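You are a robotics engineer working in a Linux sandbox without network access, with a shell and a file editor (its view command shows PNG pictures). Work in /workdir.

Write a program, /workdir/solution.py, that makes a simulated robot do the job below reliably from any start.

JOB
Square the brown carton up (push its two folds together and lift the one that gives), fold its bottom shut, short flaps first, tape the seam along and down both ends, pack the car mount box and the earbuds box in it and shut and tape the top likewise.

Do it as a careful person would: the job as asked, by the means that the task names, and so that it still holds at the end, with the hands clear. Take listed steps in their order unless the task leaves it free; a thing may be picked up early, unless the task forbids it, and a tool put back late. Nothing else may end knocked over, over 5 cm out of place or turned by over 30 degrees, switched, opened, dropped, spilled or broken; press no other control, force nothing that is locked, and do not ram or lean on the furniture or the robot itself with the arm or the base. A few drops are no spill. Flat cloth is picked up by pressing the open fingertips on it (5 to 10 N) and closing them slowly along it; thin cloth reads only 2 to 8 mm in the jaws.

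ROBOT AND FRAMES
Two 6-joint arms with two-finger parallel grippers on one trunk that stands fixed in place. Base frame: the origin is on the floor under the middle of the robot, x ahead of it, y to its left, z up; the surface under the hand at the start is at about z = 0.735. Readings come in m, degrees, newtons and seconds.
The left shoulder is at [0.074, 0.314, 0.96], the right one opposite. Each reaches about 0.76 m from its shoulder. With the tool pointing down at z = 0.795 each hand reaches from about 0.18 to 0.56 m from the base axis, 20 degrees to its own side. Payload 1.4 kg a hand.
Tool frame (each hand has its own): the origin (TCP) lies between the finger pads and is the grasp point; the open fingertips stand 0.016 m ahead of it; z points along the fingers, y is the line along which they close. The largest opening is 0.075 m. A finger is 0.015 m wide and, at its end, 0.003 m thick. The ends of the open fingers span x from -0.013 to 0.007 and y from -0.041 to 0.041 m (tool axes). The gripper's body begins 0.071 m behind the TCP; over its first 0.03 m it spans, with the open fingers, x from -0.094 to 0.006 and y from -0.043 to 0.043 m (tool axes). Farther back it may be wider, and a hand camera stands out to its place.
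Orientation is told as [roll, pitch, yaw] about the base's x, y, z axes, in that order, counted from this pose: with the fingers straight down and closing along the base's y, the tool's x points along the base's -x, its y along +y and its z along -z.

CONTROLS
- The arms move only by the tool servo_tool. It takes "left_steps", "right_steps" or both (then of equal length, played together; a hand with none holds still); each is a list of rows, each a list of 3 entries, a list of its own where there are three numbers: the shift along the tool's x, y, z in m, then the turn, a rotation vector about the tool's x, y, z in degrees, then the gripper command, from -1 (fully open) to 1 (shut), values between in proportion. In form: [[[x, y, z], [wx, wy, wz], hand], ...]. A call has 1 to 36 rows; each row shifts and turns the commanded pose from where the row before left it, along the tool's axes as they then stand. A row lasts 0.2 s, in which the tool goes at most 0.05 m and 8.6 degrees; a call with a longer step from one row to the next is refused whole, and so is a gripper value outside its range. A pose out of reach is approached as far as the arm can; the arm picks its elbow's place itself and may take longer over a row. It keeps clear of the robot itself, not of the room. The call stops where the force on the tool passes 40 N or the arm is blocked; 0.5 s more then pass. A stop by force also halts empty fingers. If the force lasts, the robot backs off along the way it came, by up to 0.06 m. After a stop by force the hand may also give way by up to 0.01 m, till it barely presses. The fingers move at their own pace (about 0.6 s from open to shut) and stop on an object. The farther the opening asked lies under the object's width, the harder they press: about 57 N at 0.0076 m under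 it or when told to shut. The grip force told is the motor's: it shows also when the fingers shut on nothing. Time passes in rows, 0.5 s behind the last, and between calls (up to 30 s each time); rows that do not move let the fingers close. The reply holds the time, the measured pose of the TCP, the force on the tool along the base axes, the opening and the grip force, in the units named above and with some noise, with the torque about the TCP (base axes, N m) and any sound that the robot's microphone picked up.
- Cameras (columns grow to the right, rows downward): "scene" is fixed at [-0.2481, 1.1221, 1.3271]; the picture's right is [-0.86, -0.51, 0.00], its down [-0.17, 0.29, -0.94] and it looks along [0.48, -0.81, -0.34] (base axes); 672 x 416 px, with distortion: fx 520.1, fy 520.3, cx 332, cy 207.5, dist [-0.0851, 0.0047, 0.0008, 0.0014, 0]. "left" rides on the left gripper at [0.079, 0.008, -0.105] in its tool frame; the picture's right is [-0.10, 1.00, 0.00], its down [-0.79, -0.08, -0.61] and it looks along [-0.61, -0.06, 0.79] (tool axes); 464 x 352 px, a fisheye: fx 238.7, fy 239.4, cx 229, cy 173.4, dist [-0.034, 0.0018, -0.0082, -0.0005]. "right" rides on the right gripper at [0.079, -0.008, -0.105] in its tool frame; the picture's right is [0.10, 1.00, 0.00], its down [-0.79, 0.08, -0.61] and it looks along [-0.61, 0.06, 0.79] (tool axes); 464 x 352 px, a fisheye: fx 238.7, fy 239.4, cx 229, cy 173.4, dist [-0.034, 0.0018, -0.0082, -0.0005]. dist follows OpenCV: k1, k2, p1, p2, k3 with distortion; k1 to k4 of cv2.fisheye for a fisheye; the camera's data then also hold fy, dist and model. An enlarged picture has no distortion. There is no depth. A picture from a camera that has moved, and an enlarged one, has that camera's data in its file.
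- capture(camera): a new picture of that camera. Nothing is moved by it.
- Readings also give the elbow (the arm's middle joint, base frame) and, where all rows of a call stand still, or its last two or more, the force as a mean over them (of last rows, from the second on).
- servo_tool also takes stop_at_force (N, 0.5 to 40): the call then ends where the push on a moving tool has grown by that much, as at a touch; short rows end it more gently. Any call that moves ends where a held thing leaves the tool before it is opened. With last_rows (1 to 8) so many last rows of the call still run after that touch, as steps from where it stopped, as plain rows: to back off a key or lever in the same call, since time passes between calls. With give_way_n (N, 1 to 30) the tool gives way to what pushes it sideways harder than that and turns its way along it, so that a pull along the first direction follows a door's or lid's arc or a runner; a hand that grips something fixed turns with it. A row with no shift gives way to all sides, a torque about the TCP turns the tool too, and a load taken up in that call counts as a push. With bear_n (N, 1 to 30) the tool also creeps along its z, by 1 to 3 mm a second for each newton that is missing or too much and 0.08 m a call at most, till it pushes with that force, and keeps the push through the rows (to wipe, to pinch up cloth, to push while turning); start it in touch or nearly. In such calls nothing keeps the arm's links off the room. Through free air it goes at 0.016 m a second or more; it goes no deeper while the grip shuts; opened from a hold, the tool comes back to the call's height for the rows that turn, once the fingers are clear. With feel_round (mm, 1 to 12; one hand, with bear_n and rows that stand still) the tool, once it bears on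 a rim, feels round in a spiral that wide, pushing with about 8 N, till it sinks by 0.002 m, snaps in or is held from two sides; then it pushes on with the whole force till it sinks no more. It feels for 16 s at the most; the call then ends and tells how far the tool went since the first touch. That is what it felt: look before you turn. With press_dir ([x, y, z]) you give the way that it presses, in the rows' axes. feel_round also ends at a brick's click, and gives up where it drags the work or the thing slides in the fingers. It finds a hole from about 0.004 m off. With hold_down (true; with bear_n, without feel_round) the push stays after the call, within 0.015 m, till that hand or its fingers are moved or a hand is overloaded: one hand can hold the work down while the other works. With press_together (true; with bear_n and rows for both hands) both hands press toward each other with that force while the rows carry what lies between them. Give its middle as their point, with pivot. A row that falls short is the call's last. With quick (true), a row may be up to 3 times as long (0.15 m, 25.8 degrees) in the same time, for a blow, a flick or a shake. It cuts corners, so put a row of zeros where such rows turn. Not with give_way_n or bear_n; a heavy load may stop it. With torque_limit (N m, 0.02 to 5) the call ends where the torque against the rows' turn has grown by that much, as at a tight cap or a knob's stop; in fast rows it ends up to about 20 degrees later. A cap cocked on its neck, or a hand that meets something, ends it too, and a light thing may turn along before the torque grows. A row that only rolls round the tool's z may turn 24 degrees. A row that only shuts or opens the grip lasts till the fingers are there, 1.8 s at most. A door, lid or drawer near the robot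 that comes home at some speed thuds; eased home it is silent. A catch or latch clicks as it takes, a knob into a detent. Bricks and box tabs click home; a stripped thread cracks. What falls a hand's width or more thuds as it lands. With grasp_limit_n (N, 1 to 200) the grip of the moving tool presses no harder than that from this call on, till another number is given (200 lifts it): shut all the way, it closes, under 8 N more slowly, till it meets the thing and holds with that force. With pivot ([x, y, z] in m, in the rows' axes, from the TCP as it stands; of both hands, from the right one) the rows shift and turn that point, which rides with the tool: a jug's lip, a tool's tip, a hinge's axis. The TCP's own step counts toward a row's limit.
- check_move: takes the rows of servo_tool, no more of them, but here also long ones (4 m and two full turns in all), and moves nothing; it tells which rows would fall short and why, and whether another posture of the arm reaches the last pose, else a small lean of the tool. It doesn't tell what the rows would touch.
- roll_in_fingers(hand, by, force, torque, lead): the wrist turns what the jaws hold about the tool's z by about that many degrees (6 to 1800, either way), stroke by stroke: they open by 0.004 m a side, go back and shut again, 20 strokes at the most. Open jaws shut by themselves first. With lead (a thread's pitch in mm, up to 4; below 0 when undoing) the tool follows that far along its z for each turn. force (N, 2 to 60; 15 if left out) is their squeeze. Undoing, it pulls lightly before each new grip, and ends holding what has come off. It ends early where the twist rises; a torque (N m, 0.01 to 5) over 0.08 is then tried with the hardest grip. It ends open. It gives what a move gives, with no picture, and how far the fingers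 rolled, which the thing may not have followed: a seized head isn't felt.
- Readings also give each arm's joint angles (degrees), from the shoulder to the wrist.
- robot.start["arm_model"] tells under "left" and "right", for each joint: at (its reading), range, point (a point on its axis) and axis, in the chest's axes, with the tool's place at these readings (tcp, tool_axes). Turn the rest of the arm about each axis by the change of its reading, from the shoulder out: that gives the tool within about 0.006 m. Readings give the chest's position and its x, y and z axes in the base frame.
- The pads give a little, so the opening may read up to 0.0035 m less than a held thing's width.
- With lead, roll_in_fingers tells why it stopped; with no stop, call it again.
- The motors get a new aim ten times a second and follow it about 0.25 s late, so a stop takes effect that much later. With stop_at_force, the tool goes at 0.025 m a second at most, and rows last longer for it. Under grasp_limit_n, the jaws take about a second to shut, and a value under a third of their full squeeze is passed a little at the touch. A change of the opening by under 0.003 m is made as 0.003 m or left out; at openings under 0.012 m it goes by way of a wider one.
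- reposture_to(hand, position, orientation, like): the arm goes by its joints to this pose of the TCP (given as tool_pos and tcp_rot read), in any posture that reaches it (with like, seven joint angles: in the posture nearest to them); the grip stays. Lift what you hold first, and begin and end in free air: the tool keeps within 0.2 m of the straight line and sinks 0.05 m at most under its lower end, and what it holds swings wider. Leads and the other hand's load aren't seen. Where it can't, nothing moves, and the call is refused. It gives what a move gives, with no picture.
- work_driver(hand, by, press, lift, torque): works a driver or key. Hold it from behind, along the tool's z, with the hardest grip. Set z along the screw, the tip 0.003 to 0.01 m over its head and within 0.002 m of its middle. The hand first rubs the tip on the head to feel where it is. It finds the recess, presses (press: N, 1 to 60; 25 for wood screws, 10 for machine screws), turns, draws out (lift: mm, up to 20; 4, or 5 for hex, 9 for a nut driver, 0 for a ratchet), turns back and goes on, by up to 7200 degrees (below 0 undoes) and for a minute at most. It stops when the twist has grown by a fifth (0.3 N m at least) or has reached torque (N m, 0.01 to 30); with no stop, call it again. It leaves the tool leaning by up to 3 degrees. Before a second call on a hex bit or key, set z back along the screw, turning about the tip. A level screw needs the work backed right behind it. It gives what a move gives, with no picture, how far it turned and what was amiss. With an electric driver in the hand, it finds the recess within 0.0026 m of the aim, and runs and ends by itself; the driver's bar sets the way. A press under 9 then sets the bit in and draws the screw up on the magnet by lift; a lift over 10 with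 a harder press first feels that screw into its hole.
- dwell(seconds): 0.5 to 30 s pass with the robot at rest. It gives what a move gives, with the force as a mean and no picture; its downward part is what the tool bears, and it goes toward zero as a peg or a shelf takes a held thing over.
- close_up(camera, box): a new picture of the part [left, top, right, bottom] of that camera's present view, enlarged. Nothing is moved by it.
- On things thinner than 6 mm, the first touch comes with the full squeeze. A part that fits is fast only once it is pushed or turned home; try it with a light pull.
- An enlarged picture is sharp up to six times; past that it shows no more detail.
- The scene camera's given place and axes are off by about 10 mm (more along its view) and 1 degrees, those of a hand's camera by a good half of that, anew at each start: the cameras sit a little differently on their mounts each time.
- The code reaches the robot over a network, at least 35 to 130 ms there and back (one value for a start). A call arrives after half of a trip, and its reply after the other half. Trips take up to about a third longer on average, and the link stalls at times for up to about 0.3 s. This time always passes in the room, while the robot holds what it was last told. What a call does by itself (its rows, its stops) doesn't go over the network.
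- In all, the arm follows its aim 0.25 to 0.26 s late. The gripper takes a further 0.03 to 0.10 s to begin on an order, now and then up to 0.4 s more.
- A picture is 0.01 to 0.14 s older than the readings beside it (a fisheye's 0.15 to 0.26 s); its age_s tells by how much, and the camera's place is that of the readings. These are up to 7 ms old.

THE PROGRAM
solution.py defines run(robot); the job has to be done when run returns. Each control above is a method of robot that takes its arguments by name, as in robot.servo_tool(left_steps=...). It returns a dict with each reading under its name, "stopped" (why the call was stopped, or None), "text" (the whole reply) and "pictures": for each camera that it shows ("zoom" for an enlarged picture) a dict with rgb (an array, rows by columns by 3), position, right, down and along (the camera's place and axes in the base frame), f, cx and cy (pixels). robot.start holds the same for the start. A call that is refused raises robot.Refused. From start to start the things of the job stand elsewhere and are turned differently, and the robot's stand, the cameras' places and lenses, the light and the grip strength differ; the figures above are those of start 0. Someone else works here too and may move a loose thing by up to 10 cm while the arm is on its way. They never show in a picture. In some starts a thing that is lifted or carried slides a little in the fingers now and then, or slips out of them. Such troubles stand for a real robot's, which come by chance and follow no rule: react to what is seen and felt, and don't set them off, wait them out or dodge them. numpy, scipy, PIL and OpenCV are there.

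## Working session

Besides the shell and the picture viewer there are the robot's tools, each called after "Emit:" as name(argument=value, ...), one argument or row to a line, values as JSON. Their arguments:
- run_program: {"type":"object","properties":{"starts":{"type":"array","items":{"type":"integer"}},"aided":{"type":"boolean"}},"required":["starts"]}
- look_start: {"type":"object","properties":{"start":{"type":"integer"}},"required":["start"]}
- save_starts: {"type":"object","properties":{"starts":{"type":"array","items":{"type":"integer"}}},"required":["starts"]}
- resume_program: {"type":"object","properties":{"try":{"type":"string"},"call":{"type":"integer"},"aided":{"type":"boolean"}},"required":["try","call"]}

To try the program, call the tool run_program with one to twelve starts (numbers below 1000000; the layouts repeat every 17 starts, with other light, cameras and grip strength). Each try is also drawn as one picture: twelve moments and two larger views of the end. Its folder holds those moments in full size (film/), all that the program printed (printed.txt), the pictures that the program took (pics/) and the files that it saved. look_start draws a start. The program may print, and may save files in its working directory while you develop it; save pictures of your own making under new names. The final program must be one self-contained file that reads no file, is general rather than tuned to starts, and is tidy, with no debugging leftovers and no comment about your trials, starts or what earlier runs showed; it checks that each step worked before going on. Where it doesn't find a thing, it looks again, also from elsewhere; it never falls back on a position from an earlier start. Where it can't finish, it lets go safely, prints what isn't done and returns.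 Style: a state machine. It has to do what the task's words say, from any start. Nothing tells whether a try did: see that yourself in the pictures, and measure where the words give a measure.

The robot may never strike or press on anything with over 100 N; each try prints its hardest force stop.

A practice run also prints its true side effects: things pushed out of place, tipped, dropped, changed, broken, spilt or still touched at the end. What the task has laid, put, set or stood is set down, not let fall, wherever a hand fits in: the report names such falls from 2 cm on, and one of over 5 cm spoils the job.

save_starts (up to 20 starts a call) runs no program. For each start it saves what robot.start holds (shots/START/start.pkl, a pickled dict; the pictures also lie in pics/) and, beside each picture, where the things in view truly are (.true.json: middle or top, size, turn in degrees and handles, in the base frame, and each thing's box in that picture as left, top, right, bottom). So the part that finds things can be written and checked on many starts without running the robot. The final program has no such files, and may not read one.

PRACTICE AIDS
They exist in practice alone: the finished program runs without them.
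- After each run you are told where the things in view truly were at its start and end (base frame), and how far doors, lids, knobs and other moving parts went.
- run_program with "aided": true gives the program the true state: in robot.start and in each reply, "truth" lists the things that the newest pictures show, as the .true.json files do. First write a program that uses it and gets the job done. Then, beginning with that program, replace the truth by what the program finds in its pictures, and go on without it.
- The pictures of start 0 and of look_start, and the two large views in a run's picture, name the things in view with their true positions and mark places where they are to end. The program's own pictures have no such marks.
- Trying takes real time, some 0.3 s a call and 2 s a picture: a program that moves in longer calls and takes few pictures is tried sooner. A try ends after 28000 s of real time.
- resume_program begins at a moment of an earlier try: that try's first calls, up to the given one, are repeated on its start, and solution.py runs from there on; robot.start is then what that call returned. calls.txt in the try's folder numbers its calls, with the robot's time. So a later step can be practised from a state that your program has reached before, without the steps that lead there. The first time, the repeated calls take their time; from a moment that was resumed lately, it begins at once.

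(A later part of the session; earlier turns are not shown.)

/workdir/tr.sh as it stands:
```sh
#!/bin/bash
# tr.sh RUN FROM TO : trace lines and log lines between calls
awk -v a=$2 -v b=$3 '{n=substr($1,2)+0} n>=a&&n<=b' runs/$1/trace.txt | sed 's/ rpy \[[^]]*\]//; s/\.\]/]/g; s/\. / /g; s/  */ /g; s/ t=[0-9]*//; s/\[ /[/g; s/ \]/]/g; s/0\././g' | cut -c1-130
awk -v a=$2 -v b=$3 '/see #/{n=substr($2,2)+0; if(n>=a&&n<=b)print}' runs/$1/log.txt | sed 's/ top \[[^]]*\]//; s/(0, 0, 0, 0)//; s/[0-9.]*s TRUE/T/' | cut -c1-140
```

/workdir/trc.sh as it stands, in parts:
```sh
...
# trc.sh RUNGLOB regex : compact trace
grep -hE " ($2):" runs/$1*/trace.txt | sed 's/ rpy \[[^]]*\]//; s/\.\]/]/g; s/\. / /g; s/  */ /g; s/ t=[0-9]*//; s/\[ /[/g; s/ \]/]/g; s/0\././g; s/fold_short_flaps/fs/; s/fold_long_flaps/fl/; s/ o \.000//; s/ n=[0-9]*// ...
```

```bash
cd /workdir; for s in 12:284 34:236 36:426 20:182 22:448 25:425; do r=${s%:*}; c=${s#*:}; echo "# $r"; ./tr.sh 096_start$r $((c-3)) $c | grep " r "; grep -A12 "TROUBLE.*call $c " runs/096_start$r/log.txt | grep "spot" | head -5 | cut -c1-110; done
```

```text
# 12
#281 roll:1629 r n=2 p [.417 .111 .916] err [-11 -2 -16] rot [-1 2 0] F [-3 -3 -2] o .022 L20/6
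#282 roll:1629 r n=3 p [.427 .112 .921] err [-7 0 -10] rot [-0 1 1] F [-0 2 -4] o .022 L44/7
#283 run_strip:1659 r n=10 p [.448 -.115 .999] err [-2 -2 -1] rot [0 0 -0] F [-2 2 -9] o .022 L35/6
#284 run_strip:1660 r n=6 p [.44 -.265 .951] err [0 5 21] rot [0 -3 2] F [-1 0 1] o .000 L0/0
  spot #294 tape gun None ([0.419, -0.509, 0.773], 82.0)
  spot #294 tape gun on its roll [ 0.413 -0.502 83.092] ([0.419, -0.509, 0.773], 82.0)
  spot #300 tape gun [ 0.467 -0.501 54.871] ([0.474, -0.513, 0.77], 53.0)
  spot #302 tape gun [ 0.47  -0.509 53.931] ([0.474, -0.513, 0.77], 53.0)
  spot #304 tape gun [ 0.471 -0.505 54.784] ([0.474, -0.513, 0.77], 53.0)
# 34
#233 roll:1629 r n=3 p [.406 .118 .939] err [7 -2 8] rot [1 -1 -1] F [-1 -5 2] o .022 L37/9
#234 roll:1629 r n=2 p [.392 .14 .924] err [-4 1 -8] rot [-0 1 -0] F [0 -2 1] o .022 L26/8
#235 roll:1629 r n=3 p [.399 .143 .929] err [-4 3 -2] rot [0 1 0] F [2 4 -2] o .022 L36/6
#236 run_strip:1659 r n=10 p [.424 .154 1.064] err [0 236 64] rot [7 -6 -1] F [-0 0 1] o .000 L0/0
  spot #246 tape gun None ([0.429, 0.259, 0.762], 76.0)
  spot #246 tape gun on its roll None ([0.429, 0.259, 0.762], 76.0)
  spot #248 tape gun None ([0.429, 0.259, 0.762], 76.0)
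  spot #248 tape gun on its roll None ([0.429, 0.259, 0.762], 76.0)
  spot #250 tape gun None ([0.429, 0.259, 0.762], 76.0)
# 36
#423 run_strip:1659 r n=10 p [.42 -.089 .925] err [-2 -1 -3] rot [-0 0 -0] F [5 -0 -2] o .022 L35/6
#424 run_strip:1660 r n=6 p [.438 -.27 .93] err [-2 0 -0] rot [-0 0 -0] F [-3 4 -5] o .022 L21/4
#425 lay_gun_down:1663 r n=16 p [.39 -.442 .871] err [-0 -2 1] rot [-0 -0 0] F [-4 3 -4] o .022 L17/4
#426 put:1197 r n=2 p [.375 -.461 .841] err [2 3 8] rot [2 -2 -0] F [2 -2 -0] o .000 L0/0
  spot #436 tape gun [ 0.371 -0.467 55.105] ([0.373, -0.48, 0.77], 53.0)
  spot #438 tape gun [ 0.371 -0.471 54.76 ] ([0.373, -0.48, 0.77], 53.0)
  spot #440 tape gun [ 0.371 -0.467 54.166] ([0.373, -0.48, 0.77], 53.0)
  spot #442 tape gun [ 0.371 -0.468 54.017] ([0.373, -0.48, 0.77], 53.0)
  spot #453 tape gun [ 0.39  -0.44  55.335] ([0.392, -0.45, 0.77], 54.0)
# 20
#179 pick:1145 r n=4 p [.406 -.412 .769] err [-2 1 -1] rot [1 0 0] F [-0 -1 2] o .075 L5/0
#180 pick:1146 r n=6 p [.407 -.412 .767] err [-1 1 -3] rot [0 0 -1] F [0 -1 2] o .022 L4/0
#182 tape:1596 r n=4 p [.401 -.433 .887] err [10 5 17] rot [2 -4 -0] F [-0 0 0] o .000 L0/0
  spot #192 tape gun [ 0.393 -0.461 57.296] ([0.395, -0.468, 0.77], 56.0)
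  spot #194 tape gun [ 0.398 -0.466 58.107] ([0.395, -0.468, 0.77], 56.0)
  spot #196 tape gun [ 0.396 -0.462 57.674] ([0.395, -0.468, 0.77], 56.0)
  spot #198 tape gun [ 0.396 -0.463 57.561] ([0.395, -0.468, 0.77], 56.0)
  spot #209 tape gun [ 0.388 -0.439 55.313] ([0.387, -0.445, 0.77], 54.0)
# 22
#445 pick:1145 r n=4 p [.41 -.414 .77] err [2 1 -0] rot [0 -0 0] F [-0 -1 2] o .075 L8/1
#446 pick:1146 r n=6 p [.411 -.413 .769] err [3 1 -1] rot [0 0 -0] F [1 -2 2] o .022 L8/0
#448 tape:1596 r n=4 p [.403 -.434 .88] err [11 5 10] rot [2 -3 -0] F [-0 -1 -0] o .000 L0/0
  spot #458 tape gun [ 0.4   -0.45  61.183] ([0.406, -0.456, 0.77], 60.0)
  spot #460 tape gun [ 0.398 -0.452 60.523] ([0.406, -0.456, 0.77], 60.0)
  spot #462 tape gun [ 0.4   -0.449 60.421] ([0.406, -0.456, 0.77], 60.0)
  spot #464 tape gun [ 0.402 -0.45  61.013] ([0.406, -0.456, 0.77], 60.0)
  spot #475 tape gun [ 0.388 -0.44  55.128] ([0.393, -0.444, 0.77], 54.0)
# 25
#422 pick:1145 r n=4 p [.401 -.41 .769] err [-5 3 -1] rot [0 0 -0] F [-1 -1 2] o .075 L5/1
#423 pick:1146 r n=6 p [.403 -.411 .769] err [-3 2 -1] rot [-0 0 -0] F [-0 0 1] o .022 L5/1
#425 tape:1596 r n=4 p [.396 -.428 .886] err [7 9 16] rot [3 -4 0] F [-1 -0 0] o .000 L0/0
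  spot #435 tape gun [ 0.393 -0.45  59.785] ([0.396, -0.45, 0.77], 59.0)
  spot #437 tape gun [ 0.392 -0.45  58.749] ([0.396, -0.45, 0.77], 59.0)
  spot #439 tape gun [ 0.394 -0.448 58.576] ([0.396, -0.45, 0.77], 59.0)
  spot #441 tape gun [ 0.394 -0.447 58.754] ([0.396, -0.45, 0.77], 59.0)
  spot #452 tape gun [ 0.388 -0.44  55.102] ([0.391, -0.441, 0.77], 55.0)
```

```bash
cd /workdir; ./tr.sh 096_start21 36 70 | cut -c1-125; echo; awk '/call 372/,/call 421/' runs/096_start12/log.txt | cut -c1-130 | grep -v "see #"
```

```text
#36 look:1008 l n=9 p [.329 .303 .973] err [0 2 -0] rot [0 -0 0] F [-4 0 -2] o .075 L1/0
#36 look:1008 r n=9 p [.199 -.432 1.013] err [-2 0 1] rot [-0 -0 -0] F [2 -0 1] o .075 L1/1
#39 slide:1332 l n=12 p [.323 -.097 .814] err [-1 -0 1] rot [-0 -0 -0] F [-1 2 1] o .000 L5/0
#39 slide:1332 r n=12 p [.298 -.387 .814] err [-1 -1 1] rot [0 0 -0] F [0 1 2] o .000 L4/0
#40 slide:1333 l n=4 p [.317 -.092 .751] err [-6 5 -2] rot [1 1 -0] F [2 -2 9] o .000 L39/6
#40 slide:1333 r n=4 p [.293 -.386 .749] err [-5 0 -4] rot [0 1 -0] F [1 -1 5] o .000 L8/1
#41 slide:1334 l n=20 p [.421 .025 .749] err [9 24 -4] rot [4 -1 2] F [1 -1 -0] o .000 L10/2
#41 slide:1334 r n=20 p [.451 -.277 .752] err [14 11 -1] rot [2 -3 0] F [-3 -1 -0] o .000 L5/0
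#42 slide:1335 l n=1 p [.421 .025 .749] err [9 24 -4] rot [4 -1 2] F [1 0 1] o .000 L10/2
#42 slide:1335 r n=1 p [.451 -.277 .751] err [14 12 -2] rot [2 -3 0] F [-2 -1 1] o .000 L5/0
#43 slide:1336 l n=9 p [.415 0 .815] err [2 -1 2] rot [-0 -0 0] F [0 0 -2] o .000 L12/1
#43 slide:1336 r n=9 p [.437 -.289 .815] err [0 -0 2] rot [-0 -0 0] F [-0 0 -3] o .000 L8/0
#44 look:1008 l n=8 p [.239 .181 1.002] err [1 1 1] rot [-0 -0 0] F [4 -3 3] o .075 L5/0
#44 look:1008 r n=8 p [.298 -.364 1.051] err [-0 0 1] rot [-0 -0 -0] F [2 0 -0] o .075 L6/1
#47 slide:1332 l n=9 p [.365 -.015 .812] err [-3 2 -1] rot [-0 0 0] F [-4 3 1] o .000 L7/0
#47 slide:1332 r n=9 p [.305 -.299 .813] err [0 1 0] rot [0 0 0] F [1 0 2] o .000 L5/1
#48 slide:1333 l n=4 p [.363 -.009 .75] err [-5 7 -3] rot [1 1 0] F [-0 -1 7] o .000 L31/5
#48 slide:1333 r n=4 p [.3 -.298 .75] err [-5 1 -3] rot [0 1 -0] F [2 1 4] o .000 L9/1
#49 slide:1334 l n=14 p [.382 .029 .75] err [9 23 -3] rot [3 -1 2] F [1 0 1] o .000 L8/1
#49 slide:1334 r n=14 p [.455 -.27 .751] err [19 6 -2] rot [1 -4 -0] F [-4 -1 1] o .000 L5/0
#50 slide:1335 l n=1 p [.382 .029 .75] err [9 23 -3] rot [4 -1 2] F [0 -1 -0] o .000 L8/1
#50 slide:1335 r n=1 p [.456 -.27 .752] err [20 6 -1] rot [1 -4 -0] F [-3 -0 0] o .000 L5/0
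#51 slide:1336 l n=8 p [.374 .006 .815] err [1 -0 2] rot [-0 -0 0] F [1 -1 -1] o .000 L11/1
#51 slide:1336 r n=8 p [.438 -.277 .815] err [2 -0 2] rot [-0 -1 -0] F [-0 -0 -2] o .000 L8/0
#52 look:1008 l n=8 p [.236 .158 1.05] err [-0 1 -0] rot [0 0 0] F [3 -2 1] o .075 L5/0
#52 look:1008 r n=8 p [.278 -.355 1.051] err [0 0 1] rot [0 -1 0] F [-2 1 -2] o .075 L5/0
#55 slide:1332 l n=8 p [.366 -.005 .813] err [-1 1 0] rot [0 0 -0] F [-4 4 1] o .000 L5/0
#55 slide:1332 r n=8 p [.303 -.289 .813] err [0 -0 0] rot [-0 -0 0] F [1 0 2] o .000 L4/0
#56 slide:1333 l n=4 p [.361 -.002 .75] err [-5 4 -3] rot [1 1 0] F [1 -0 7] o .000 L31/5
#56 slide:1333 r n=4 p [.295 -.29 .75] err [-7 -1 -3] rot [-0 1 -0] F [0 1 2] o .000 L6/1
#57 slide:1334 l n=14 p [.39 .007 .755] err [17 1 2] rot [-1 -3 1] F [-1 1 -1] o .000 L13/2
#57 slide:1334 r n=14 p [.458 -.272 .753] err [21 5 -0] rot [1 -4 -0] F [-4 0 1] o .000 L5/0
#58 slide:1335 l n=1 p [.39 .008 .755] err [17 1 2] rot [-1 -3 1] F [0 1 -1] o .000 L13/2
#58 slide:1335 r n=1 p [.458 -.27 .753] err [21 6 -0] rot [1 -4 -0] F [-3 0 1] o .000 L4/0
#59 slide:1336 l n=9 p [.374 .006 .814] err [1 -1 1] rot [-1 -0 -0] F [-1 1 -2] o .000 L11/0
#59 slide:1336 r n=9 p [.439 -.274 .815] err [2 2 2] rot [0 -0 -0] F [0 -0 -2] o .000 L7/0
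#60 look:1008 l n=8 p [.237 .158 1.049] err [1 1 -1] rot [0 0 -0] F [2 1 -0] o .075 L6/0
#60 look:1008 r n=8 p [.279 -.354 1.053] err [1 2 3] rot [-0 -1 0] F [-2 1 -1] o .075 L4/0
#63 slide:1332 l n=8 p [.369 .001 .813] err [1 1 -0] rot [-0 -0 -0] F [-1 2 2] o .000 L4/0
#63 slide:1332 r n=8 p [.301 -.281 .813] err [-0 2 -0] rot [0 0 0] F [-3 1 1] o .000 L5/1
#64 slide:1333 l n=5 p [.363 .004 .749] err [-4 4 -4] rot [1 1 -0] F [1 1 7] o .000 L31/5
#64 slide:1333 r n=5 p [.296 -.282 .75] err [-6 1 -3] rot [-0 1 0] F [1 0 6] o .000 L7/1
#65 slide:1334 l n=14 p [.382 -.007 .757] err [10 -13 4] rot [-3 -2 -0] F [-3 3 0] o .000 L10/1
#65 slide:1334 r n=14 p [.461 -.272 .752] err [23 4 -1] rot [1 -4 -0] F [-2 -1 2] o .000 L3/0
#66 slide:1335 l n=1 p [.382 -.007 .757] err [10 -13 4] rot [-3 -2 -0] F [-2 2 0] o .000 L10/1
#66 slide:1335 r n=1 p [.461 -.272 .752] err [23 4 -1] rot [1 -4 -0] F [-2 -0 1] o .000 L3/0
#67 slide:1336 l n=9 p [.373 .007 .812] err [1 1 -1] rot [-0 -0 0] F [0 0 -2] o .000 L12/0
#67 slide:1336 r n=9 p [.438 -.273 .814] err [-0 3 1] rot [0 -0 -0] F [-1 -0 -3] o .000 L10/0
#68 look:1008 l n=8 p [.237 .158 1.048] err [1 1 -2] rot [0 -0 0] F [4 -4 2] o .075 L7/1
#68 look:1008 r n=8 p [.278 -.354 1.051] err [1 1 1] rot [0 -1 0] F [1 -2 -1] o .074 L5/0
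  see #38 q=0.94 (0.311 -0.241 yaw -101 sh 2 ly ) T [ 0.321 -0.242  0.747] yaw -101 wall 2 {}
  see #46 q=0.91 (0.336 -0.158 yaw -115 sh 2 ly ) T [ 0.345 -0.163  0.747] yaw -115 wall 2 {}
  see #54 q=0.91 (0.334 -0.148 yaw -116 sh 2 ly ) T [ 0.346 -0.153  0.747] yaw -116 wall 2 {}
  see #62 q=0.87 (0.334 -0.142 yaw -116 sh 2 ly ) T [ 0.347 -0.147  0.747] yaw -117 wall 2 {}
  see #70 q=0.95 (0.337 -0.141 yaw -117 sh 2 ly ) T [ 0.347 -0.146  0.747] yaw -117 wall 2 {}

== pack t=664 call 372
TROUBLE t=667 call 373 there is no room for the earbuds box
pack: there is no room for the earbuds box
== make_room t=677 call 383
== pack t=677 call 383
  spot #386 earbuds box [  0.44    0.221 179.   ] ([0.449, 0.218, 0.751], -91.0)
  spot #388 earbuds box [   0.435    0.222 -180.   ] ([0.449, 0.218, 0.751], -91.0)
  spot #390 earbuds box [   0.438    0.222 -180.   ] ([0.449, 0.218, 0.751], -91.0)
  hold #396 earbuds box px 8865 same -0.03
TROUBLE t=693 call 396 the earbuds box has slid in the fingers
pack: the earbuds box has slid in the fingers
  spot #408 earbuds box [  0.437   0.22  179.   ] ([0.447, 0.215, 0.751], -90.0)
== make_room t=712 call 414
TROUBLE t=712 call 414 there is no room for the earbuds box
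make_room: there is no room for the earbuds box
== make_room t=722 call 421
```

```bash
cd /workdir; for s in 12 20 22 25 29 31 32 35 36 37; do echo "# $s"; awk '/== place_flat/,/== square/' runs/096_start$s/log.txt | grep "see #" | sed 's/.*q=[0-9.]* (//; s/ sh.*//' | tr '\n' '|'; echo; grep " slide:133[34]" runs/096_start$s/trace.txt | sed -E 's/ t=[0-9]* slide:133/ /; s/ n=[0-9]*//; s/ rpy \[[^]]*\]//; s/ rot \[[^]]*\]//; s/ o 0.000//; s/\.\]/]/g; s/\. / /g; s/  */ /g; s/\[ /[/g; s/ \]/]/g; s/0\././g' | paste - - | head -4 | cut -c1-170; done
```

```text
# 12
0.388 -0.277 yaw -14|0.387 -0.206 yaw -57|0.395 -0.151 yaw -94|0.437 -0.136 yaw -89|
#57 3 l p [.339 -.16 .757] err [-2 2 4] F [-4 5 11] L58/8	#57 3 r p [.432 -.39 .752] err [-3 0 -1] F [0 -1 7] L27/4
#58 4 l p [.449 -.071 .754] err [8 9 1] F [-5 2 8] L36/4	#58 4 r p [.341 -.304 .752] err [-7 4 -1] F [2 -2 3] L22/4
#65 3 l p [.343 -.061 .753] err [-3 5 -0] F [-2 3 9] L39/6	#65 3 r p [.423 -.344 .752] err [-6 0 -1] F [-3 -0 9] L23/3
#66 4 l p [.457 .01 .752] err [17 6 -1] F [-3 1 2] L26/4	#66 4 r p [.342 -.272 .752] err [-16 2 -1] F [3 -4 3] L16/3
# 20
0.324 -0.224 yaw -90|0.385 -0.172 yaw -86|0.433 -0.141 yaw -90|
#57 3 l p [.318 -.074 .751] err [-5 5 -2] F [-0 -1 8] L36/5	#57 3 r p [.318 -.369 .752] err [-5 0 -1] F [1 -1 7] L11/1
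#58 4 l p [.44 .033 .742] err [5 23 -11] F [-1 -1 4] L10/1	#58 4 r p [.445 -.273 .751] err [10 7 -2] F [-3 -2 2] L9/1
#65 3 l p [.375 -.023 .75] err [-5 5 -3] F [1 -1 7] L35/5	#65 3 r p [.385 -.317 .751] err [-5 -0 -2] F [1 1 8] L15/2
#66 4 l p [.449 .026 .749] err [9 16 -4] F [-7 4 8] L17/2	#66 4 r p [.44 -.272 .753] err [9 8 -0] F [-3 -3 3] L11/1
# 22
0.518 -0.254 yaw -61|0.452 -0.171 yaw -96|0.435 -0.134 yaw -88|
#57 3 l p [.476 -.115 .752] err [-6 -1 -1] F [-0 -0 7] L63/9	#57 3 r p [.552 -.392 .753] err [-3 2 0] F [-3 0 11] L48/7
#58 4 l p [.464 .032 .741] err [-8 27 -12] F [3 -3 2] L30/5	#58 4 r p [.378 -.268 .751] err [-20 8 -2] F [2 -1 2] L19/3
#65 3 l p [.457 -.023 .749] err [-3 4 -4] F [-0 -1 7] L47/7	#65 3 r p [.44 -.317 .753] err [-3 -2 -0] F [0 1 10] L28/4
#66 4 l p [.416 .018 .748] err [-11 8 -5] F [4 -6 3] L47/9	#66 4 r p [.446 -.275 .754] err [3 5 1] F [1 -5 7] L32/6
# 25
0.481 -0.070 yaw -84|0.447 -0.120 yaw -90|
#57 3 l p [.469 .078 .752] err [-5 3 -1] F [-1 -0 7] L39/6	#57 3 r p [.484 -.217 .752] err [-5 -2 -1] F [-4 -1 11] L34/5
#58 4 l p [.44 .005 .751] err [-3 -4 -2] F [-3 6 6] L31/5	#58 4 r p [.423 -.283 .755] err [-4 -3 2] F [3 2 4] L39/7
# 29
0.384 -0.276 yaw -14|0.385 -0.205 yaw -56|0.394 -0.147 yaw -95|0.437 -0.136 yaw -90|
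#57 3 l p [.334 -.161 .755] err [-3 1 2] F [-2 3 8] L57/8	#57 3 r p [.428 -.39 .753] err [-3 0 -0] F [-1 -1 9] L27/4
#58 4 l p [.445 -.07 .752] err [6 10 -1] F [-7 3 7] L33/4	#58 4 r p [.339 -.304 .753] err [-7 5 0] F [4 -4 4] L22/4
#65 3 l p [.34 -.063 .751] err [-3 3 -2] F [0 -0 7] L39/6	#65 3 r p [.424 -.344 .753] err [-4 0 -0] F [-1 -0 10] L25/3
#66 4 l p [.456 .012 .751] err [16 8 -2] F [-2 1 3] L22/3	#66 4 r p [.342 -.271 .753] err [-15 3 -0] F [1 -3 3] L16/3
# 31
0.378 -0.190 yaw -86|0.388 -0.173 yaw -87|0.392 -0.169 yaw -86|0.418 -0.145 yaw -91|
#57 3 l p [.369 -.042 .752] err [-4 4 -1] F [-2 1 12] L38/6	#57 3 r p [.378 -.333 .753] err [-4 2 -0] F [0 0 8] L16/2
#58 4 l p [.44 .021 .744] err [1 11 -9] F [-0 0 0] L0/0	#58 4 r p [.426 -.281 .751] err [-4 -1 -2] F [-1 -0 -1] L0/0
#73 3 l p [.383 -.02 .752] err [-4 4 -1] F [0 -3 9] L37/5	#73 3 r p [.393 -.313 .753] err [-4 1 -0] F [1 -0 9] L17/2
#74 4 l p [.448 .02 .751] err [8 10 -2] F [-5 2 4] L22/3	#74 4 r p [.437 -.274 .753] err [7 6 0] F [-4 -3 4] L14/2
# 32
0.439 -0.251 yaw -80|0.434 -0.172 yaw -94|0.439 -0.145 yaw -89|
#57 3 l p [.422 -.105 .752] err [-5 2 -1] F [1 1 8] L54/8	#57 3 r p [.449 -.395 .754] err [-3 1 1] F [1 -1 8] L31/5
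#58 4 l p [.44 .029 .744] err [-8 19 -9] F [3 -4 2] L28/5	#58 4 r p [.41 -.269 .751] err [-12 10 -2] F [3 -1 1] L14/3
#65 3 l p [.433 -.025 .751] err [-6 3 -2] F [2 -1 8] L43/7	#65 3 r p [.423 -.317 .753] err [-6 -0 0] F [1 0 9] L23/3
#66 4 l p [.423 .02 .751] err [-6 10 -2] F [1 -3 4] L45/8	#66 4 r p [.445 -.266 .754] err [5 14 1] F [-2 -2 5] L14/2
# 35
0.492 -0.133 yaw -81|0.446 -0.139 yaw -87|
#57 3 l p [.475 .015 .749] err [-6 3 -4] F [2 -0 7] L44/7	#57 3 r p [.5 -.277 .752] err [-4 -0 -1] F [3 2 9] L37/5
#58 4 l p [.429 .012 .747] err [-18 2 -6] F [4 -2 2] L39/7	#58 4 r p [.416 -.28 .753] err [-8 -0 0] F [5 -0 3] L42/8
# 36
0.427 -0.075 yaw -91|
# 37
0.323 -0.225 yaw -90|0.427 -0.140 yaw -91|
#57 3 l p [.317 -.078 .753] err [-6 2 -0] F [0 -1 9] L39/6	#57 3 r p [.319 -.368 .752] err [-4 2 -1] F [1 1 8] L12/1
#58 4 l p [.441 .016 .752] err [6 6 -1] F [-4 -1 4] L28/4	#58 4 r p [.441 -.275 .753] err [6 5 -0] F [-4 -3 4] L14/2
```

```bash
cd /workdir && ls && wc -l p/*.py && sed -n 1,420p p/40_job.py
```

```text
__pycache__
brief.sh
mk.sh
mock
mont.py
p
p_082
p_089
p_090
p_093
p_095
p_096
pics
runs
shots
show.sh
solution.py
split.sh
src
st.sh
start0
tr.sh
trc.sh
v
    78 p/00_base.py
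   281 p/10_arm.py
   345 p/20_see.py
   191 p/30_eyes.py
    55 p/35_carton.py
   936 p/40_job.py
    91 p/dev.py
  1977 total


# ---------------------------------------------------------------- the job

REST = (0, 5, 100, 70, 90, 0)
SURVEY = (((0, 5, 100, 70, 90, 0), (12, 15, 95, 39, 66, -70)),
          ((-15, -5, 141, 24, 53, -23), (37, -1, 106, 53, 109, 30)),
          ((2, 18, 93, 53, 44, -29), (7, -7, 141, 15, 52, -26)),
          ((14, 39, 50, 71, 45, 58), (-3, -7, 127, 62, 55, -91)),
          ((26, -5, 131, 22, 74, 22), (-10, 35, 89, 69, 49, 17)),
          ((35, -12, 123, 43, 61, -47), (0, 5, 100, 70, 90, 0)))
NEAR, FAR = (.12, .12, 40), (.2, .26, 90)       # how far from its last place a thing is looked for
MIDDLE = vec(.425, 0, -90)      # where the standing carton is worked on
CAMERA = vec(.079, 0, -.105)
GUN, UPENDED_GUN = 'tape gun', 'tape gun on its roll'
STANCES = {GUN: np.eye(3), UPENDED_GUN: turn(-Y * 20.5) @ turn(-X * 90)}
GUN_REST = vec(.39, -.44, 55)       # here the right hand can take the gun either way round
ROLLER, ROLLER_RADIUS = vec(.2235, -.034, 0), .012
WIDTHS = {GUN: .023, 'car mount box': .054, 'earbuds box': .054}      # as the jaws read them
GRIP_DEPTH = .026
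# For packing: how far behind its middle a box is gripped, the hand's pitch, and the box's offset in the carton.
PACKING = {'car mount box': (.03, 6, -.008), 'earbuds box': (.02, 0, -.01)}

# The pose of a held thing's own axes in the tool's, and where and how it shows in the hand's camera.
Held = namedtuple('Held', 'name at axes mask pattern')


def alike(seen, place, distance, angle):
    """Whether a thing was seen, and so near to this place (x, y, yaw)."""
    return seen is not None and norm((seen - place)[:2]) < distance and abs(wrap(seen[2] - place[2])) < angle


class Job:
    """The state machine. Each state does one step, checks it, and names the state to come."""

    def __init__(self, robot):
        self.body = Body(robot)
        self.eyes = Eyes(self.body)
        self.left, self.right = self.arms = self.body.arms
        self.board = self.bench = self.carton = self.gun_home = None
        self.places = {}        # (x, y, yaw) of the boxes and the gun
        self.held = {arm: None for arm in self.arms}
        self.packed, self.ends_taped = [], 0

    # ------------------------------------------------------------ looking

    def viewpoint(self, arm, target, azimuth, slope):
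        """The pose with the camera on the target that looks most nearly this way and is easy to reach."""
        for swing, dip, distance in itertools.product((0, 15, -15, -30), (0, -8, 8, -16), (.38, .33, .44)):
            way = heading(-arm.side * (azimuth + swing)) * cos(slope + dip) - UP * sin(slope + dip)
            view = Goal(target - way * distance, rpy(0, slope + dip - 72, atan2(way[1], way[0])), OPEN, at=CAMERA)
            if arm.ease(view) > 8 and view.p[1] * arm.side > .15:
                return view
        return arm.posture(REST, OPEN)

    def look(self, target, azimuth, slope=48, arms=None):
        arms = arms or self.arms
        self.body.fly({arm: self.viewpoint(arm, target, azimuth, slope) for arm in arms})
        self.views = [self.eyes.take(arm) for arm in arms]

    def find_carton(self, *stances, arms=None):
        """Looks for the carton as it was last known, or as one of the stances given; first near
        its place, then from other sides and all over the table."""
        stances, best = stances or [self.carton], (0, None)
        for azimuth, spans in ((60, NEAR), (80, NEAR), (40, FAR), (70, FAR)):
            self.look(stances[0].centre + UP * .02, azimuth, arms=arms)
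            best = max(best, self.match(stances, spans), key=lambda found: found[0])
            if best[0] > .55:
                self.carton = best[1]
                return self.carton
        raise Trouble('the carton is not seen as it should stand')

    def match(self, stances, spans):
        """The share of the edges shown for the stance that suits the last views best, and that stance."""
        found = []
        for stance in stances:
            x, quality = self.eyes.locate(self.views, lambda *x: Carton(*x, *stance[4:]).blocks(), stance[:4],
                                          [.01 if stance.shear < 5 else 8], spans)
            found.append((quality, Carton(*x, *stance[4:])))
            if quality > .8:
                break
        return max(found, key=lambda match: match[0])

    def on_carton(self, middle, spans):
        """What the last views show of a patch, given from the carton's top toward the left, away and up."""
        carton = self.carton
        points = carton.top + grid(middle, spans, [.005] * 3) @ vec(carton.left, carton.away, UP)
        return visible(self.views, points, carton.blocks())

    def taped(self, along, up, spans):
        """Whether a patch in line with the seam is redder than the card beside it."""
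        strip, *bare = (self.on_carton((along, across, up), spans) @ (2, 1, 0) for across in (0, -.05, .05))
        bare = np.concatenate(bare)
        return len(strip) > 0 and len(bare) > 0 and np.mean(strip > np.median(bare) + .035) > .85

    def strip_shows(self):
        """Whether tape is seen down the right end and along the seam to beyond its middle."""
        seam = self.taped(-.04, CARD, (.06, .01, 0))
        for azimuth in (85, 70, 50):
            self.look(self.carton.top, azimuth, 34, [self.right])
            seam = seam or self.taped(-.04, CARD, (.06, .01, 0))
            if seam and self.taped(-HALF_LENGTH - .002, -.022, (0, .01, .01)):
                return True
        return False

    def holds(self, name):
        """Looks down into the open carton: whether the box's colour shows there, lighter than the card."""
        carton, arm, box = self.carton, self.left, BOXES[name]
        self.rest(self.right)
        self.body.fly({arm: Goal(level(carton.top + carton.left * .02) + UP * .96, carton.leaning(arm, 0, 20), OPEN)})
        points = grid(UP * (self.load_top() + box.size[2]), (.1, .07, 0), [.004] * 3) @ vec(carton.left, carton.away, UP)
        features, trusted = self.eyes.take(arm).look_at(level(carton.top) + points[None])
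        light = features[..., 2] > np.median(features[..., 2][trusted])
        return (likeness(features, box.colour) * light * trusted).sum() * .004 ** 2 > .05 * box.size[:2].prod()

    def load_top(self):
        return BOARD_TOP + CARD + sum(BOXES[name].size[2] for name in self.packed)

    def floor(self, points):
        """The height of the board or the table under each point; nan off the table."""
        x, y, _ = ((np.atleast_2d(points) - vec(*self.board[:2], 0)) @ turn(UP * self.board[2])).T
        table = np.where((abs(x - .15) < .41) & (abs(y) < .58), BOARD_TOP - .006, np.nan)
        return np.where((abs(x) < .23) & (abs(y) < .49), BOARD_TOP, table)

    def origin(self, name, place):
        """The middle of a box's foot, or of the gun's handle."""
        floor = np.nan_to_num(self.floor(vec(*place[:2], 0))[0], nan=BOARD_TOP)
        return vec(*place[:2], floor if name in BOXES else BOARD_TOP + .029)

    def spot(self, name, views, guess, spans):
        """The place of a box or the gun in these views, or None. Looked for near its last place,
        it has most likely stayed there."""
        def gun(x, y, yaw, z):
            return gun_blocks(vec(x, y, z), turn(UP * yaw) @ STANCES[name])

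        height = self.origin(name, guess)[2]
        if name in BOXES:
            place, quality = self.eyes.locate_box(views, BOXES[name], height, guess, spans)
            stayed, match = find_print(views[0], BOXES[name], grid(guess, (.012, .012, 12), (.004, .004, 6)), height)
        else:
            place, quality = self.eyes.locate(views, gun, (*guess, height), [.008], spans)
            _, match, stayed = self.eyes.settle(views, gun, (*guess, height), [.008])
        if spans is NEAR and match > max(.4, quality - .2):
            place = stayed
        elif quality < (.48 if name in BOXES else .6):
            return None
        return vec(*place[:2], wrap(place[2]))

    def search(self, arm, *names):
        """Looks all over this arm's side of the table for any of these things. Names the one found."""
        views = []
        for q in (REST, (-35, 0, 110, 55, 90, 0), (35, 0, 110, 55, 90, 0), (0, -15, 130, 25, 90, 0)):
            self.body.fly({arm: arm.posture(q, OPEN)})
            views.append(self.eyes.take(arm))
            for name in names:
                self.places[name] = self.spot(name, views, (.42, .3 * arm.side, 0), (.26, .4, 175))
                if self.places[name] is not None:
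                    return name
        raise Trouble(f'the {names[0]} is not found')

    # ------------------------------------------------------------ picking and placing

    def ease(self, arm, *holds):
        """The arm's ease in coming down to these holds; less where the hand comes near the board or the carton."""
        goals = [backed(hold, distance) for hold in holds for distance in (0, .11)]
        points = np.concatenate([goal.p + (np.r_[HAND, PALM] - goal.at) @ goal.R.T for goal in goals])
        room = min(points[:, 2].min() - BOARD_TOP, self.carton.distance(points) if self.carton.standing else np.inf)
        return min(arm.ease(*goals), (room - .01) * 600)

    def approach(self, arm, name, holds, aside):
        """Comes down over a thing, this far aside, and looks at it on the way. Gives the easiest
        of holds(place), or None if the thing is not where it was."""
        def easiest():
            now = arm.pose()[1]
            hold = max(holds(self.places[name]), key=lambda goal: self.ease(arm, goal) + 6 * (norm(rotvec(goal.R @ now.T)) < 45))
            if self.ease(arm, hold) < -5.5:
                raise Trouble(f'the {name} cannot be taken where it is')
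            return hold

        if self.places[name] is None:
            self.search(arm, name)
        for height in (.11, .07, .038):
            place, hold = self.places[name], easiest()
            self.body.reach({arm: backed(hold._replace(p=hold.p + hold.R[:, 0] * aside), height)}, .25, height == .11)
            seen = self.places[name] = self.spot(name, [self.eyes.take(arm)], place, NEAR)
            if not alike(seen, place, .018, 12):
                self.body.move({arm: backed(hold, .11)})
                return None
        return easiest()

    def pick(self, arm, name, holds):
        hold = next(filter(None, (self.approach(arm, name, holds, aside) for aside in (0, 0, .02, -.02))), None)
        if hold is None:
            raise Trouble(f'the {name} does not stay where it is seen')
        self.body.reach({arm: [backed(hold, .032), hold]}, .06)
        self.body.grip(arm, SHUT, 6, grasp_limit_n=200 if name == GUN else 30)
        if abs(arm.opening - WIDTHS[name]) > .007:
            self.body.grip(arm, OPEN, grasp_limit_n=200)
            self.body.move({arm: backed(hold, .11)})
            raise Trouble(f'the {name} was missed')
        (p, R), place = arm.pose(ZERO), self.places[name]
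        axes = R @ hold.R.T @ turn(UP * place[2])
        origin, view = self.origin(name, place), self.eyes.take(arm)
        mask = view.covered(gun_blocks(origin, axes) if name == GUN else box_blocks(BOXES[name], origin, axes))
        self.held[arm] = Held(name, R.T @ (origin - p) * vec(1, 0, 1), R.T @ axes, mask, view.pattern(mask))
        self.weigh(arm)

    def check_hold(self, arm):
        """Looks whether what is held still sits in the fingers as it was taken. Gives the view past it."""
        held, view = self.held[arm], self.eyes.take(arm)
        if view.pattern(held.mask) @ held.pattern < .2:
            raise Trouble(f'the {held.name} has slid in the fingers')
        view.hidden |= cv2.dilate(np.uint8(held.mask), np.ones((9, 9), np.uint8))
        return view

    def weigh(self, arm):
        held = self.held[arm]
        arm.weight = 0
        if held:
            arm.weight, centre = (4.1, vec(.12, .01, 0)) if held.name == GUN else (BOXES[held.name].weight, ZERO)
            arm.weight_at = held.at + held.axes @ centre

    def lose(self, arm):
        """The hand no longer bears its thing, which has to be seen before its place is known."""
        self.places[self.held[arm].name] = self.held[arm] = None
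        self.weigh(arm)

    def carried(self, arm, p, axes, push=ZERO, at=ZERO):
        """The goal that brings the point `at` of the held thing to p, and its axes to `axes`."""
        held = self.held[arm]
        return Goal(p, axes @ held.axes.T, SHUT, push, held.at + held.axes @ at)

    def resting(self, arm, place):
        return self.carried(arm, self.origin(self.held[arm].name, place), turn(UP * place[2]))

    def let_go(self, arm, goal):
        """Lowers what is held the last bit, till it stands, and opens the hand."""
        self.body.move({arm: raised(goal, .02)}, .1)
        self.body.move({arm: goal}, .04)
        self.lose(arm)
        self.body.move({arm: goal._replace(push=-UP)}, .04)
        self.body.grip(arm, OPEN, grasp_limit_n=200)

    def put(self, arm, place):
        """Sets down what is held, and looks whether it stands where it should."""
        name, goal = self.held[arm].name, self.resting(arm, place)
        self.body.move({arm: backed(goal, .07)}, .15)
        self.let_go(arm, goal)
        self.body.move({arm: backed(goal, .11)._replace(grip=OPEN)})
        seen = self.places[name] = self.spot(name, [self.eyes.take(arm)], place, NEAR)
        if not alike(seen, place, .028, 18):
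            raise Trouble(f'the {name} is not where it was put')

    def shift(self, arm, place):
        """Moves what was just picked to another place on the table."""
        p, R = arm.pose()
        self.body.move({arm: [Goal(p + UP * .02, R), backed(Goal(p + UP * .02, R), .06)]})
        self.put(arm, place)

    def box_holds(self, name, place, back, pitch):
        p = self.origin(name, place) + UP * (BOXES[name].size[2] - GRIP_DEPTH)
        return [Goal(p - heading(yaw) * back, rpy(0, pitch, yaw), OPEN) for yaw in (place[2], place[2] + 180)]

    def gun_hold(self, place, nose, lean, tilt=0):
        """A grip of the handle with the gun's nose toward the tool's x (1) or away from it (-1).
        The hand leans along the handle and tilts across it."""
        axes = turn(UP * place[2])
        return Goal(self.origin(GUN, place) + axes @ vec(.03, 0, 0),
                    axes @ turn(X * tilt) @ np.diag([nose, -nose, -1]) @ turn(Y * lean * nose), OPEN, at=ZERO)

    def pick_gun(self, *grip):
        self.pick(self.right, GUN, lambda place: [self.gun_hold(place, *grip)])

    def move_gun(self, target):
        """Lays the gun down elsewhere, in the grip that is easiest at both places."""
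        def merit(grip):
            ease = self.ease(arm, *[self.gun_hold(place, *grip) for place in (self.places[GUN], target)])
            return min(ease, 0) - abs(grip[2]) / 12, ease

        arm = self.right
        self.rest(*self.arms)
        if self.places[GUN] is None and self.search(arm, GUN, UPENDED_GUN) == UPENDED_GUN:
            self.tip_gun_over()
        self.pick_gun(*max(itertools.product((-1, 1), (10, 20, 30, 40), (0, 12, -12, 24, -24)), key=merit))
        if self.gun_home is None:
            self.gun_home = self.places[GUN]
        self.shift(arm, target)
        self.rest(arm)

    def tip_gun_over(self):
        """A gun that has slipped out of the hand may stand on its roll. A fingertip lays it on its side."""
        arm, place = self.right, self.places.pop(UPENDED_GUN)
        spot, face = self.origin(GUN, place) + heading(place[2]) * .106 + UP * .055, heading(place[2] + 90)
        before, after = arm.pointing(spot + face * .048), arm.pointing(spot - face * .025)
        self.body.fly({arm: arm.above(before, .1)})
        self.body.reach({arm: before})
        self.body.move({arm: after}, .04)
        self.body.move({arm: arm.above(before, .1)})
        self.search(arm, GUN)

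    def rest(self, *arms):
        self.body.fly({arm: arm.posture(REST) for arm in arms})

    # ------------------------------------------------------------ states: making room

    def survey(self):
        views = []
        for pair in SURVEY:
            self.body.fly({arm: arm.posture(q, OPEN) for arm, q in zip(self.arms, pair)})
            views += [self.eyes.take(arm) for arm in self.arms]
        flat, self.board, quality = self.eyes.calibrate(views)
        if quality < .5:
            raise Trouble('the flat carton and the board are not seen clearly')
        self.carton = Carton(*flat, 2.0, False, UNFOLDED, UNFOLDED)
        self.right.wall = self.board[1] - .6
        self.bench = vec(.435, np.clip(self.board[1], -.135, -.085) + .11, 0)
        for name in BOXES:
            self.places[name] = self.spot(name, views[0::2], (.42, .17, 0), (.25, .3, 175))
        self.places[GUN] = self.spot(GUN, views[1::2], (.38, -.56, 10), (.2, .27, 60))
        return 'make_room'

    def outline(self, name, place, margin):
        corners = grid(ZERO, np.r_[BOXES[name].size[:2] / 2 + margin, 0], np.r_[BOXES[name].size[:2] / 2 + margin, 1])
        return moved(corners, np.array([place]))[0]

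    def in_the_way(self, name, place, margin=0):
        x, y, _ = (self.outline(name, place, margin) - self.bench).T
        return ((abs(x) < .16) & (y < .2)).any()

    def box_ease(self, name, place, back, pitch):
        return max(self.ease(self.left, hold) for hold in self.box_holds(name, place, back, pitch))

    def packable(self, name, place):
        return self.box_ease(name, place, *PACKING[name][:2])

    def parking_place(self, name):
        """The nearest level, free place out of the way from which a box can be packed, and the hand's
        pitch for taking it there."""
        now = self.places[name]
        pitches = {pitch: self.box_ease(name, now, 0, pitch) for pitch in (15, 0, -12, -24, -36)}
        wanted = min(8, max(pitches.values()))
        places = sorted(grid((.4, .27, 15), (.2, .21, 75), (.02, .01, 30)), key=lambda place: norm((place - now)[:2]))
        for (apart, margin), place in itertools.product(((.125, 8), (.1, 5)), places):
            if (np.ptp(self.floor(self.outline(name, place, .008))) == 0 and not self.in_the_way(name, place, .01)
                    and all(norm((place - self.places[other])[:2]) > apart for other in {*BOXES} - {name, *self.packed})
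                    and self.packable(name, place) > margin):
                ease, pitch = max((min(ease, self.box_ease(name, place, 0, pitch)), pitch) for pitch, ease in pitches.items())
                if ease >= wanted:
                    return place, pitch
        raise Trouble(f'there is no room for the {name}')

    def park(self, name):
        """Moves a box aside if it would be hit, or could not be taken as packing needs."""
        arm = self.left
        if self.in_the_way(name, self.places[name], -.02 * bool(self.ends_taped)) or self.packable(name, self.places[name]) < 4:
            place, pitch = self.parking_place(name)
            self.pick(arm, name, lambda place: self.box_holds(name, place, 0, pitch))
            self.shift(arm, max((place, place + (0, 0, 180)), key=lambda way: arm.ease(self.resting(arm, way))))

    def make_room(self):
        names = [name for name in BOXES if name not in self.packed]
        for name in names:
            if self.places[name] is None:
                self.search(self.left, name)
        for name in names:
            self.park(name)
        return 'pack' if self.ends_taped else 'place_flat'

    def slide(self, step, handle, height):
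        """Two fingertips press on the carton, `handle` to either side of its middle, and slide it
        by a step (x, y, yaw)."""
        carton = self.carton
        middle = level(carton.centre) + UP * height

        def spot(arm, share):
            return middle + vec(*step[:2], 0) * share + turn(UP * step[2] * share) @ handle * arm.side

        def finger(arm, share, force=0, drag=0):
            ahead = unit(spot(arm, share + .01) - spot(arm, share))
            return arm.pointing(spot(arm, share), push=ahead * drag - UP * force)

        self.body.fly({arm: raised(finger(arm, 0), .06) for arm in self.arms})
        self.body.move({arm: [finger(arm, 0), finger(arm, 0, 5)] for arm in self.arms}, .1)
        self.body.move({arm: [finger(arm, share, 5, 3.6) for share in np.linspace(0, 1, 7)] for arm in self.arms}, .07)
        self.body.insist([{arm: finger(arm, 1, 5, 3.6) for arm in self.arms}], .04)
        self.body.move({arm: [finger(arm, 1, force) for force in (5, 3.5, 2, 1, 0)] + [raised(finger(arm, 1), .06)]
                        for arm in self.arms})
        self.carton = Carton(*(step + carton[:3]), *carton[3:])

    def place_flat(self):
        """Slides the flat carton to where both hands reach it well."""
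        for _ in range(7):
            flat = self.find_carton()
            step = vec(self.bench[0], self.bench[1] - .11, -90) - flat[:3]
            if (abs(step) < (.018, .02, 7)).all():
                return 'square'
            if abs(step[2]) > 20:       # its corners swing wide, and must stay clear of what is behind the board
                step[0] = min(step[0], self.board[0] + .025 - flat.x)
            step *= min(1, 45 / (abs(step[2]) + 1), .15 / norm(step[:2]))
            way = heading(90 - step[2] / 2)
            self.slide(step, way / max(abs(way @ flat.left) / .165, abs(way @ flat.away) / .1, 1 / .145), BOARD_TOP + .012)
        raise Trouble('the flat carton does not slide into place')

    # ------------------------------------------------------------ states: squaring up

    def square(self):
        """Pushes the two folds together and lifts the right one, till the walls lean the other way.
        They only give when pushed at the height of their hinges. With the hands resting on the
        board, the fingers' lean and gap put a tip just there."""
        carton, left, right = self.carton, self.left, self.right
        u, yaw = carton.left, carton.yaw + 90

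        def finger(arm, p, push=ZERO, lean=40):
            return Goal(p, rpy(-lean, 0, yaw), SHUT, push) if arm is left else Goal(p, rpy(35, 0, yaw), gap(.01), push)

        def diagonal(shear):
            """From the left fold to the right one."""
            return UP * WIDTH * sin(shear) - u * (LENGTH + WIDTH * cos(shear))

        def squeeze(reach, force, lean=40):
```

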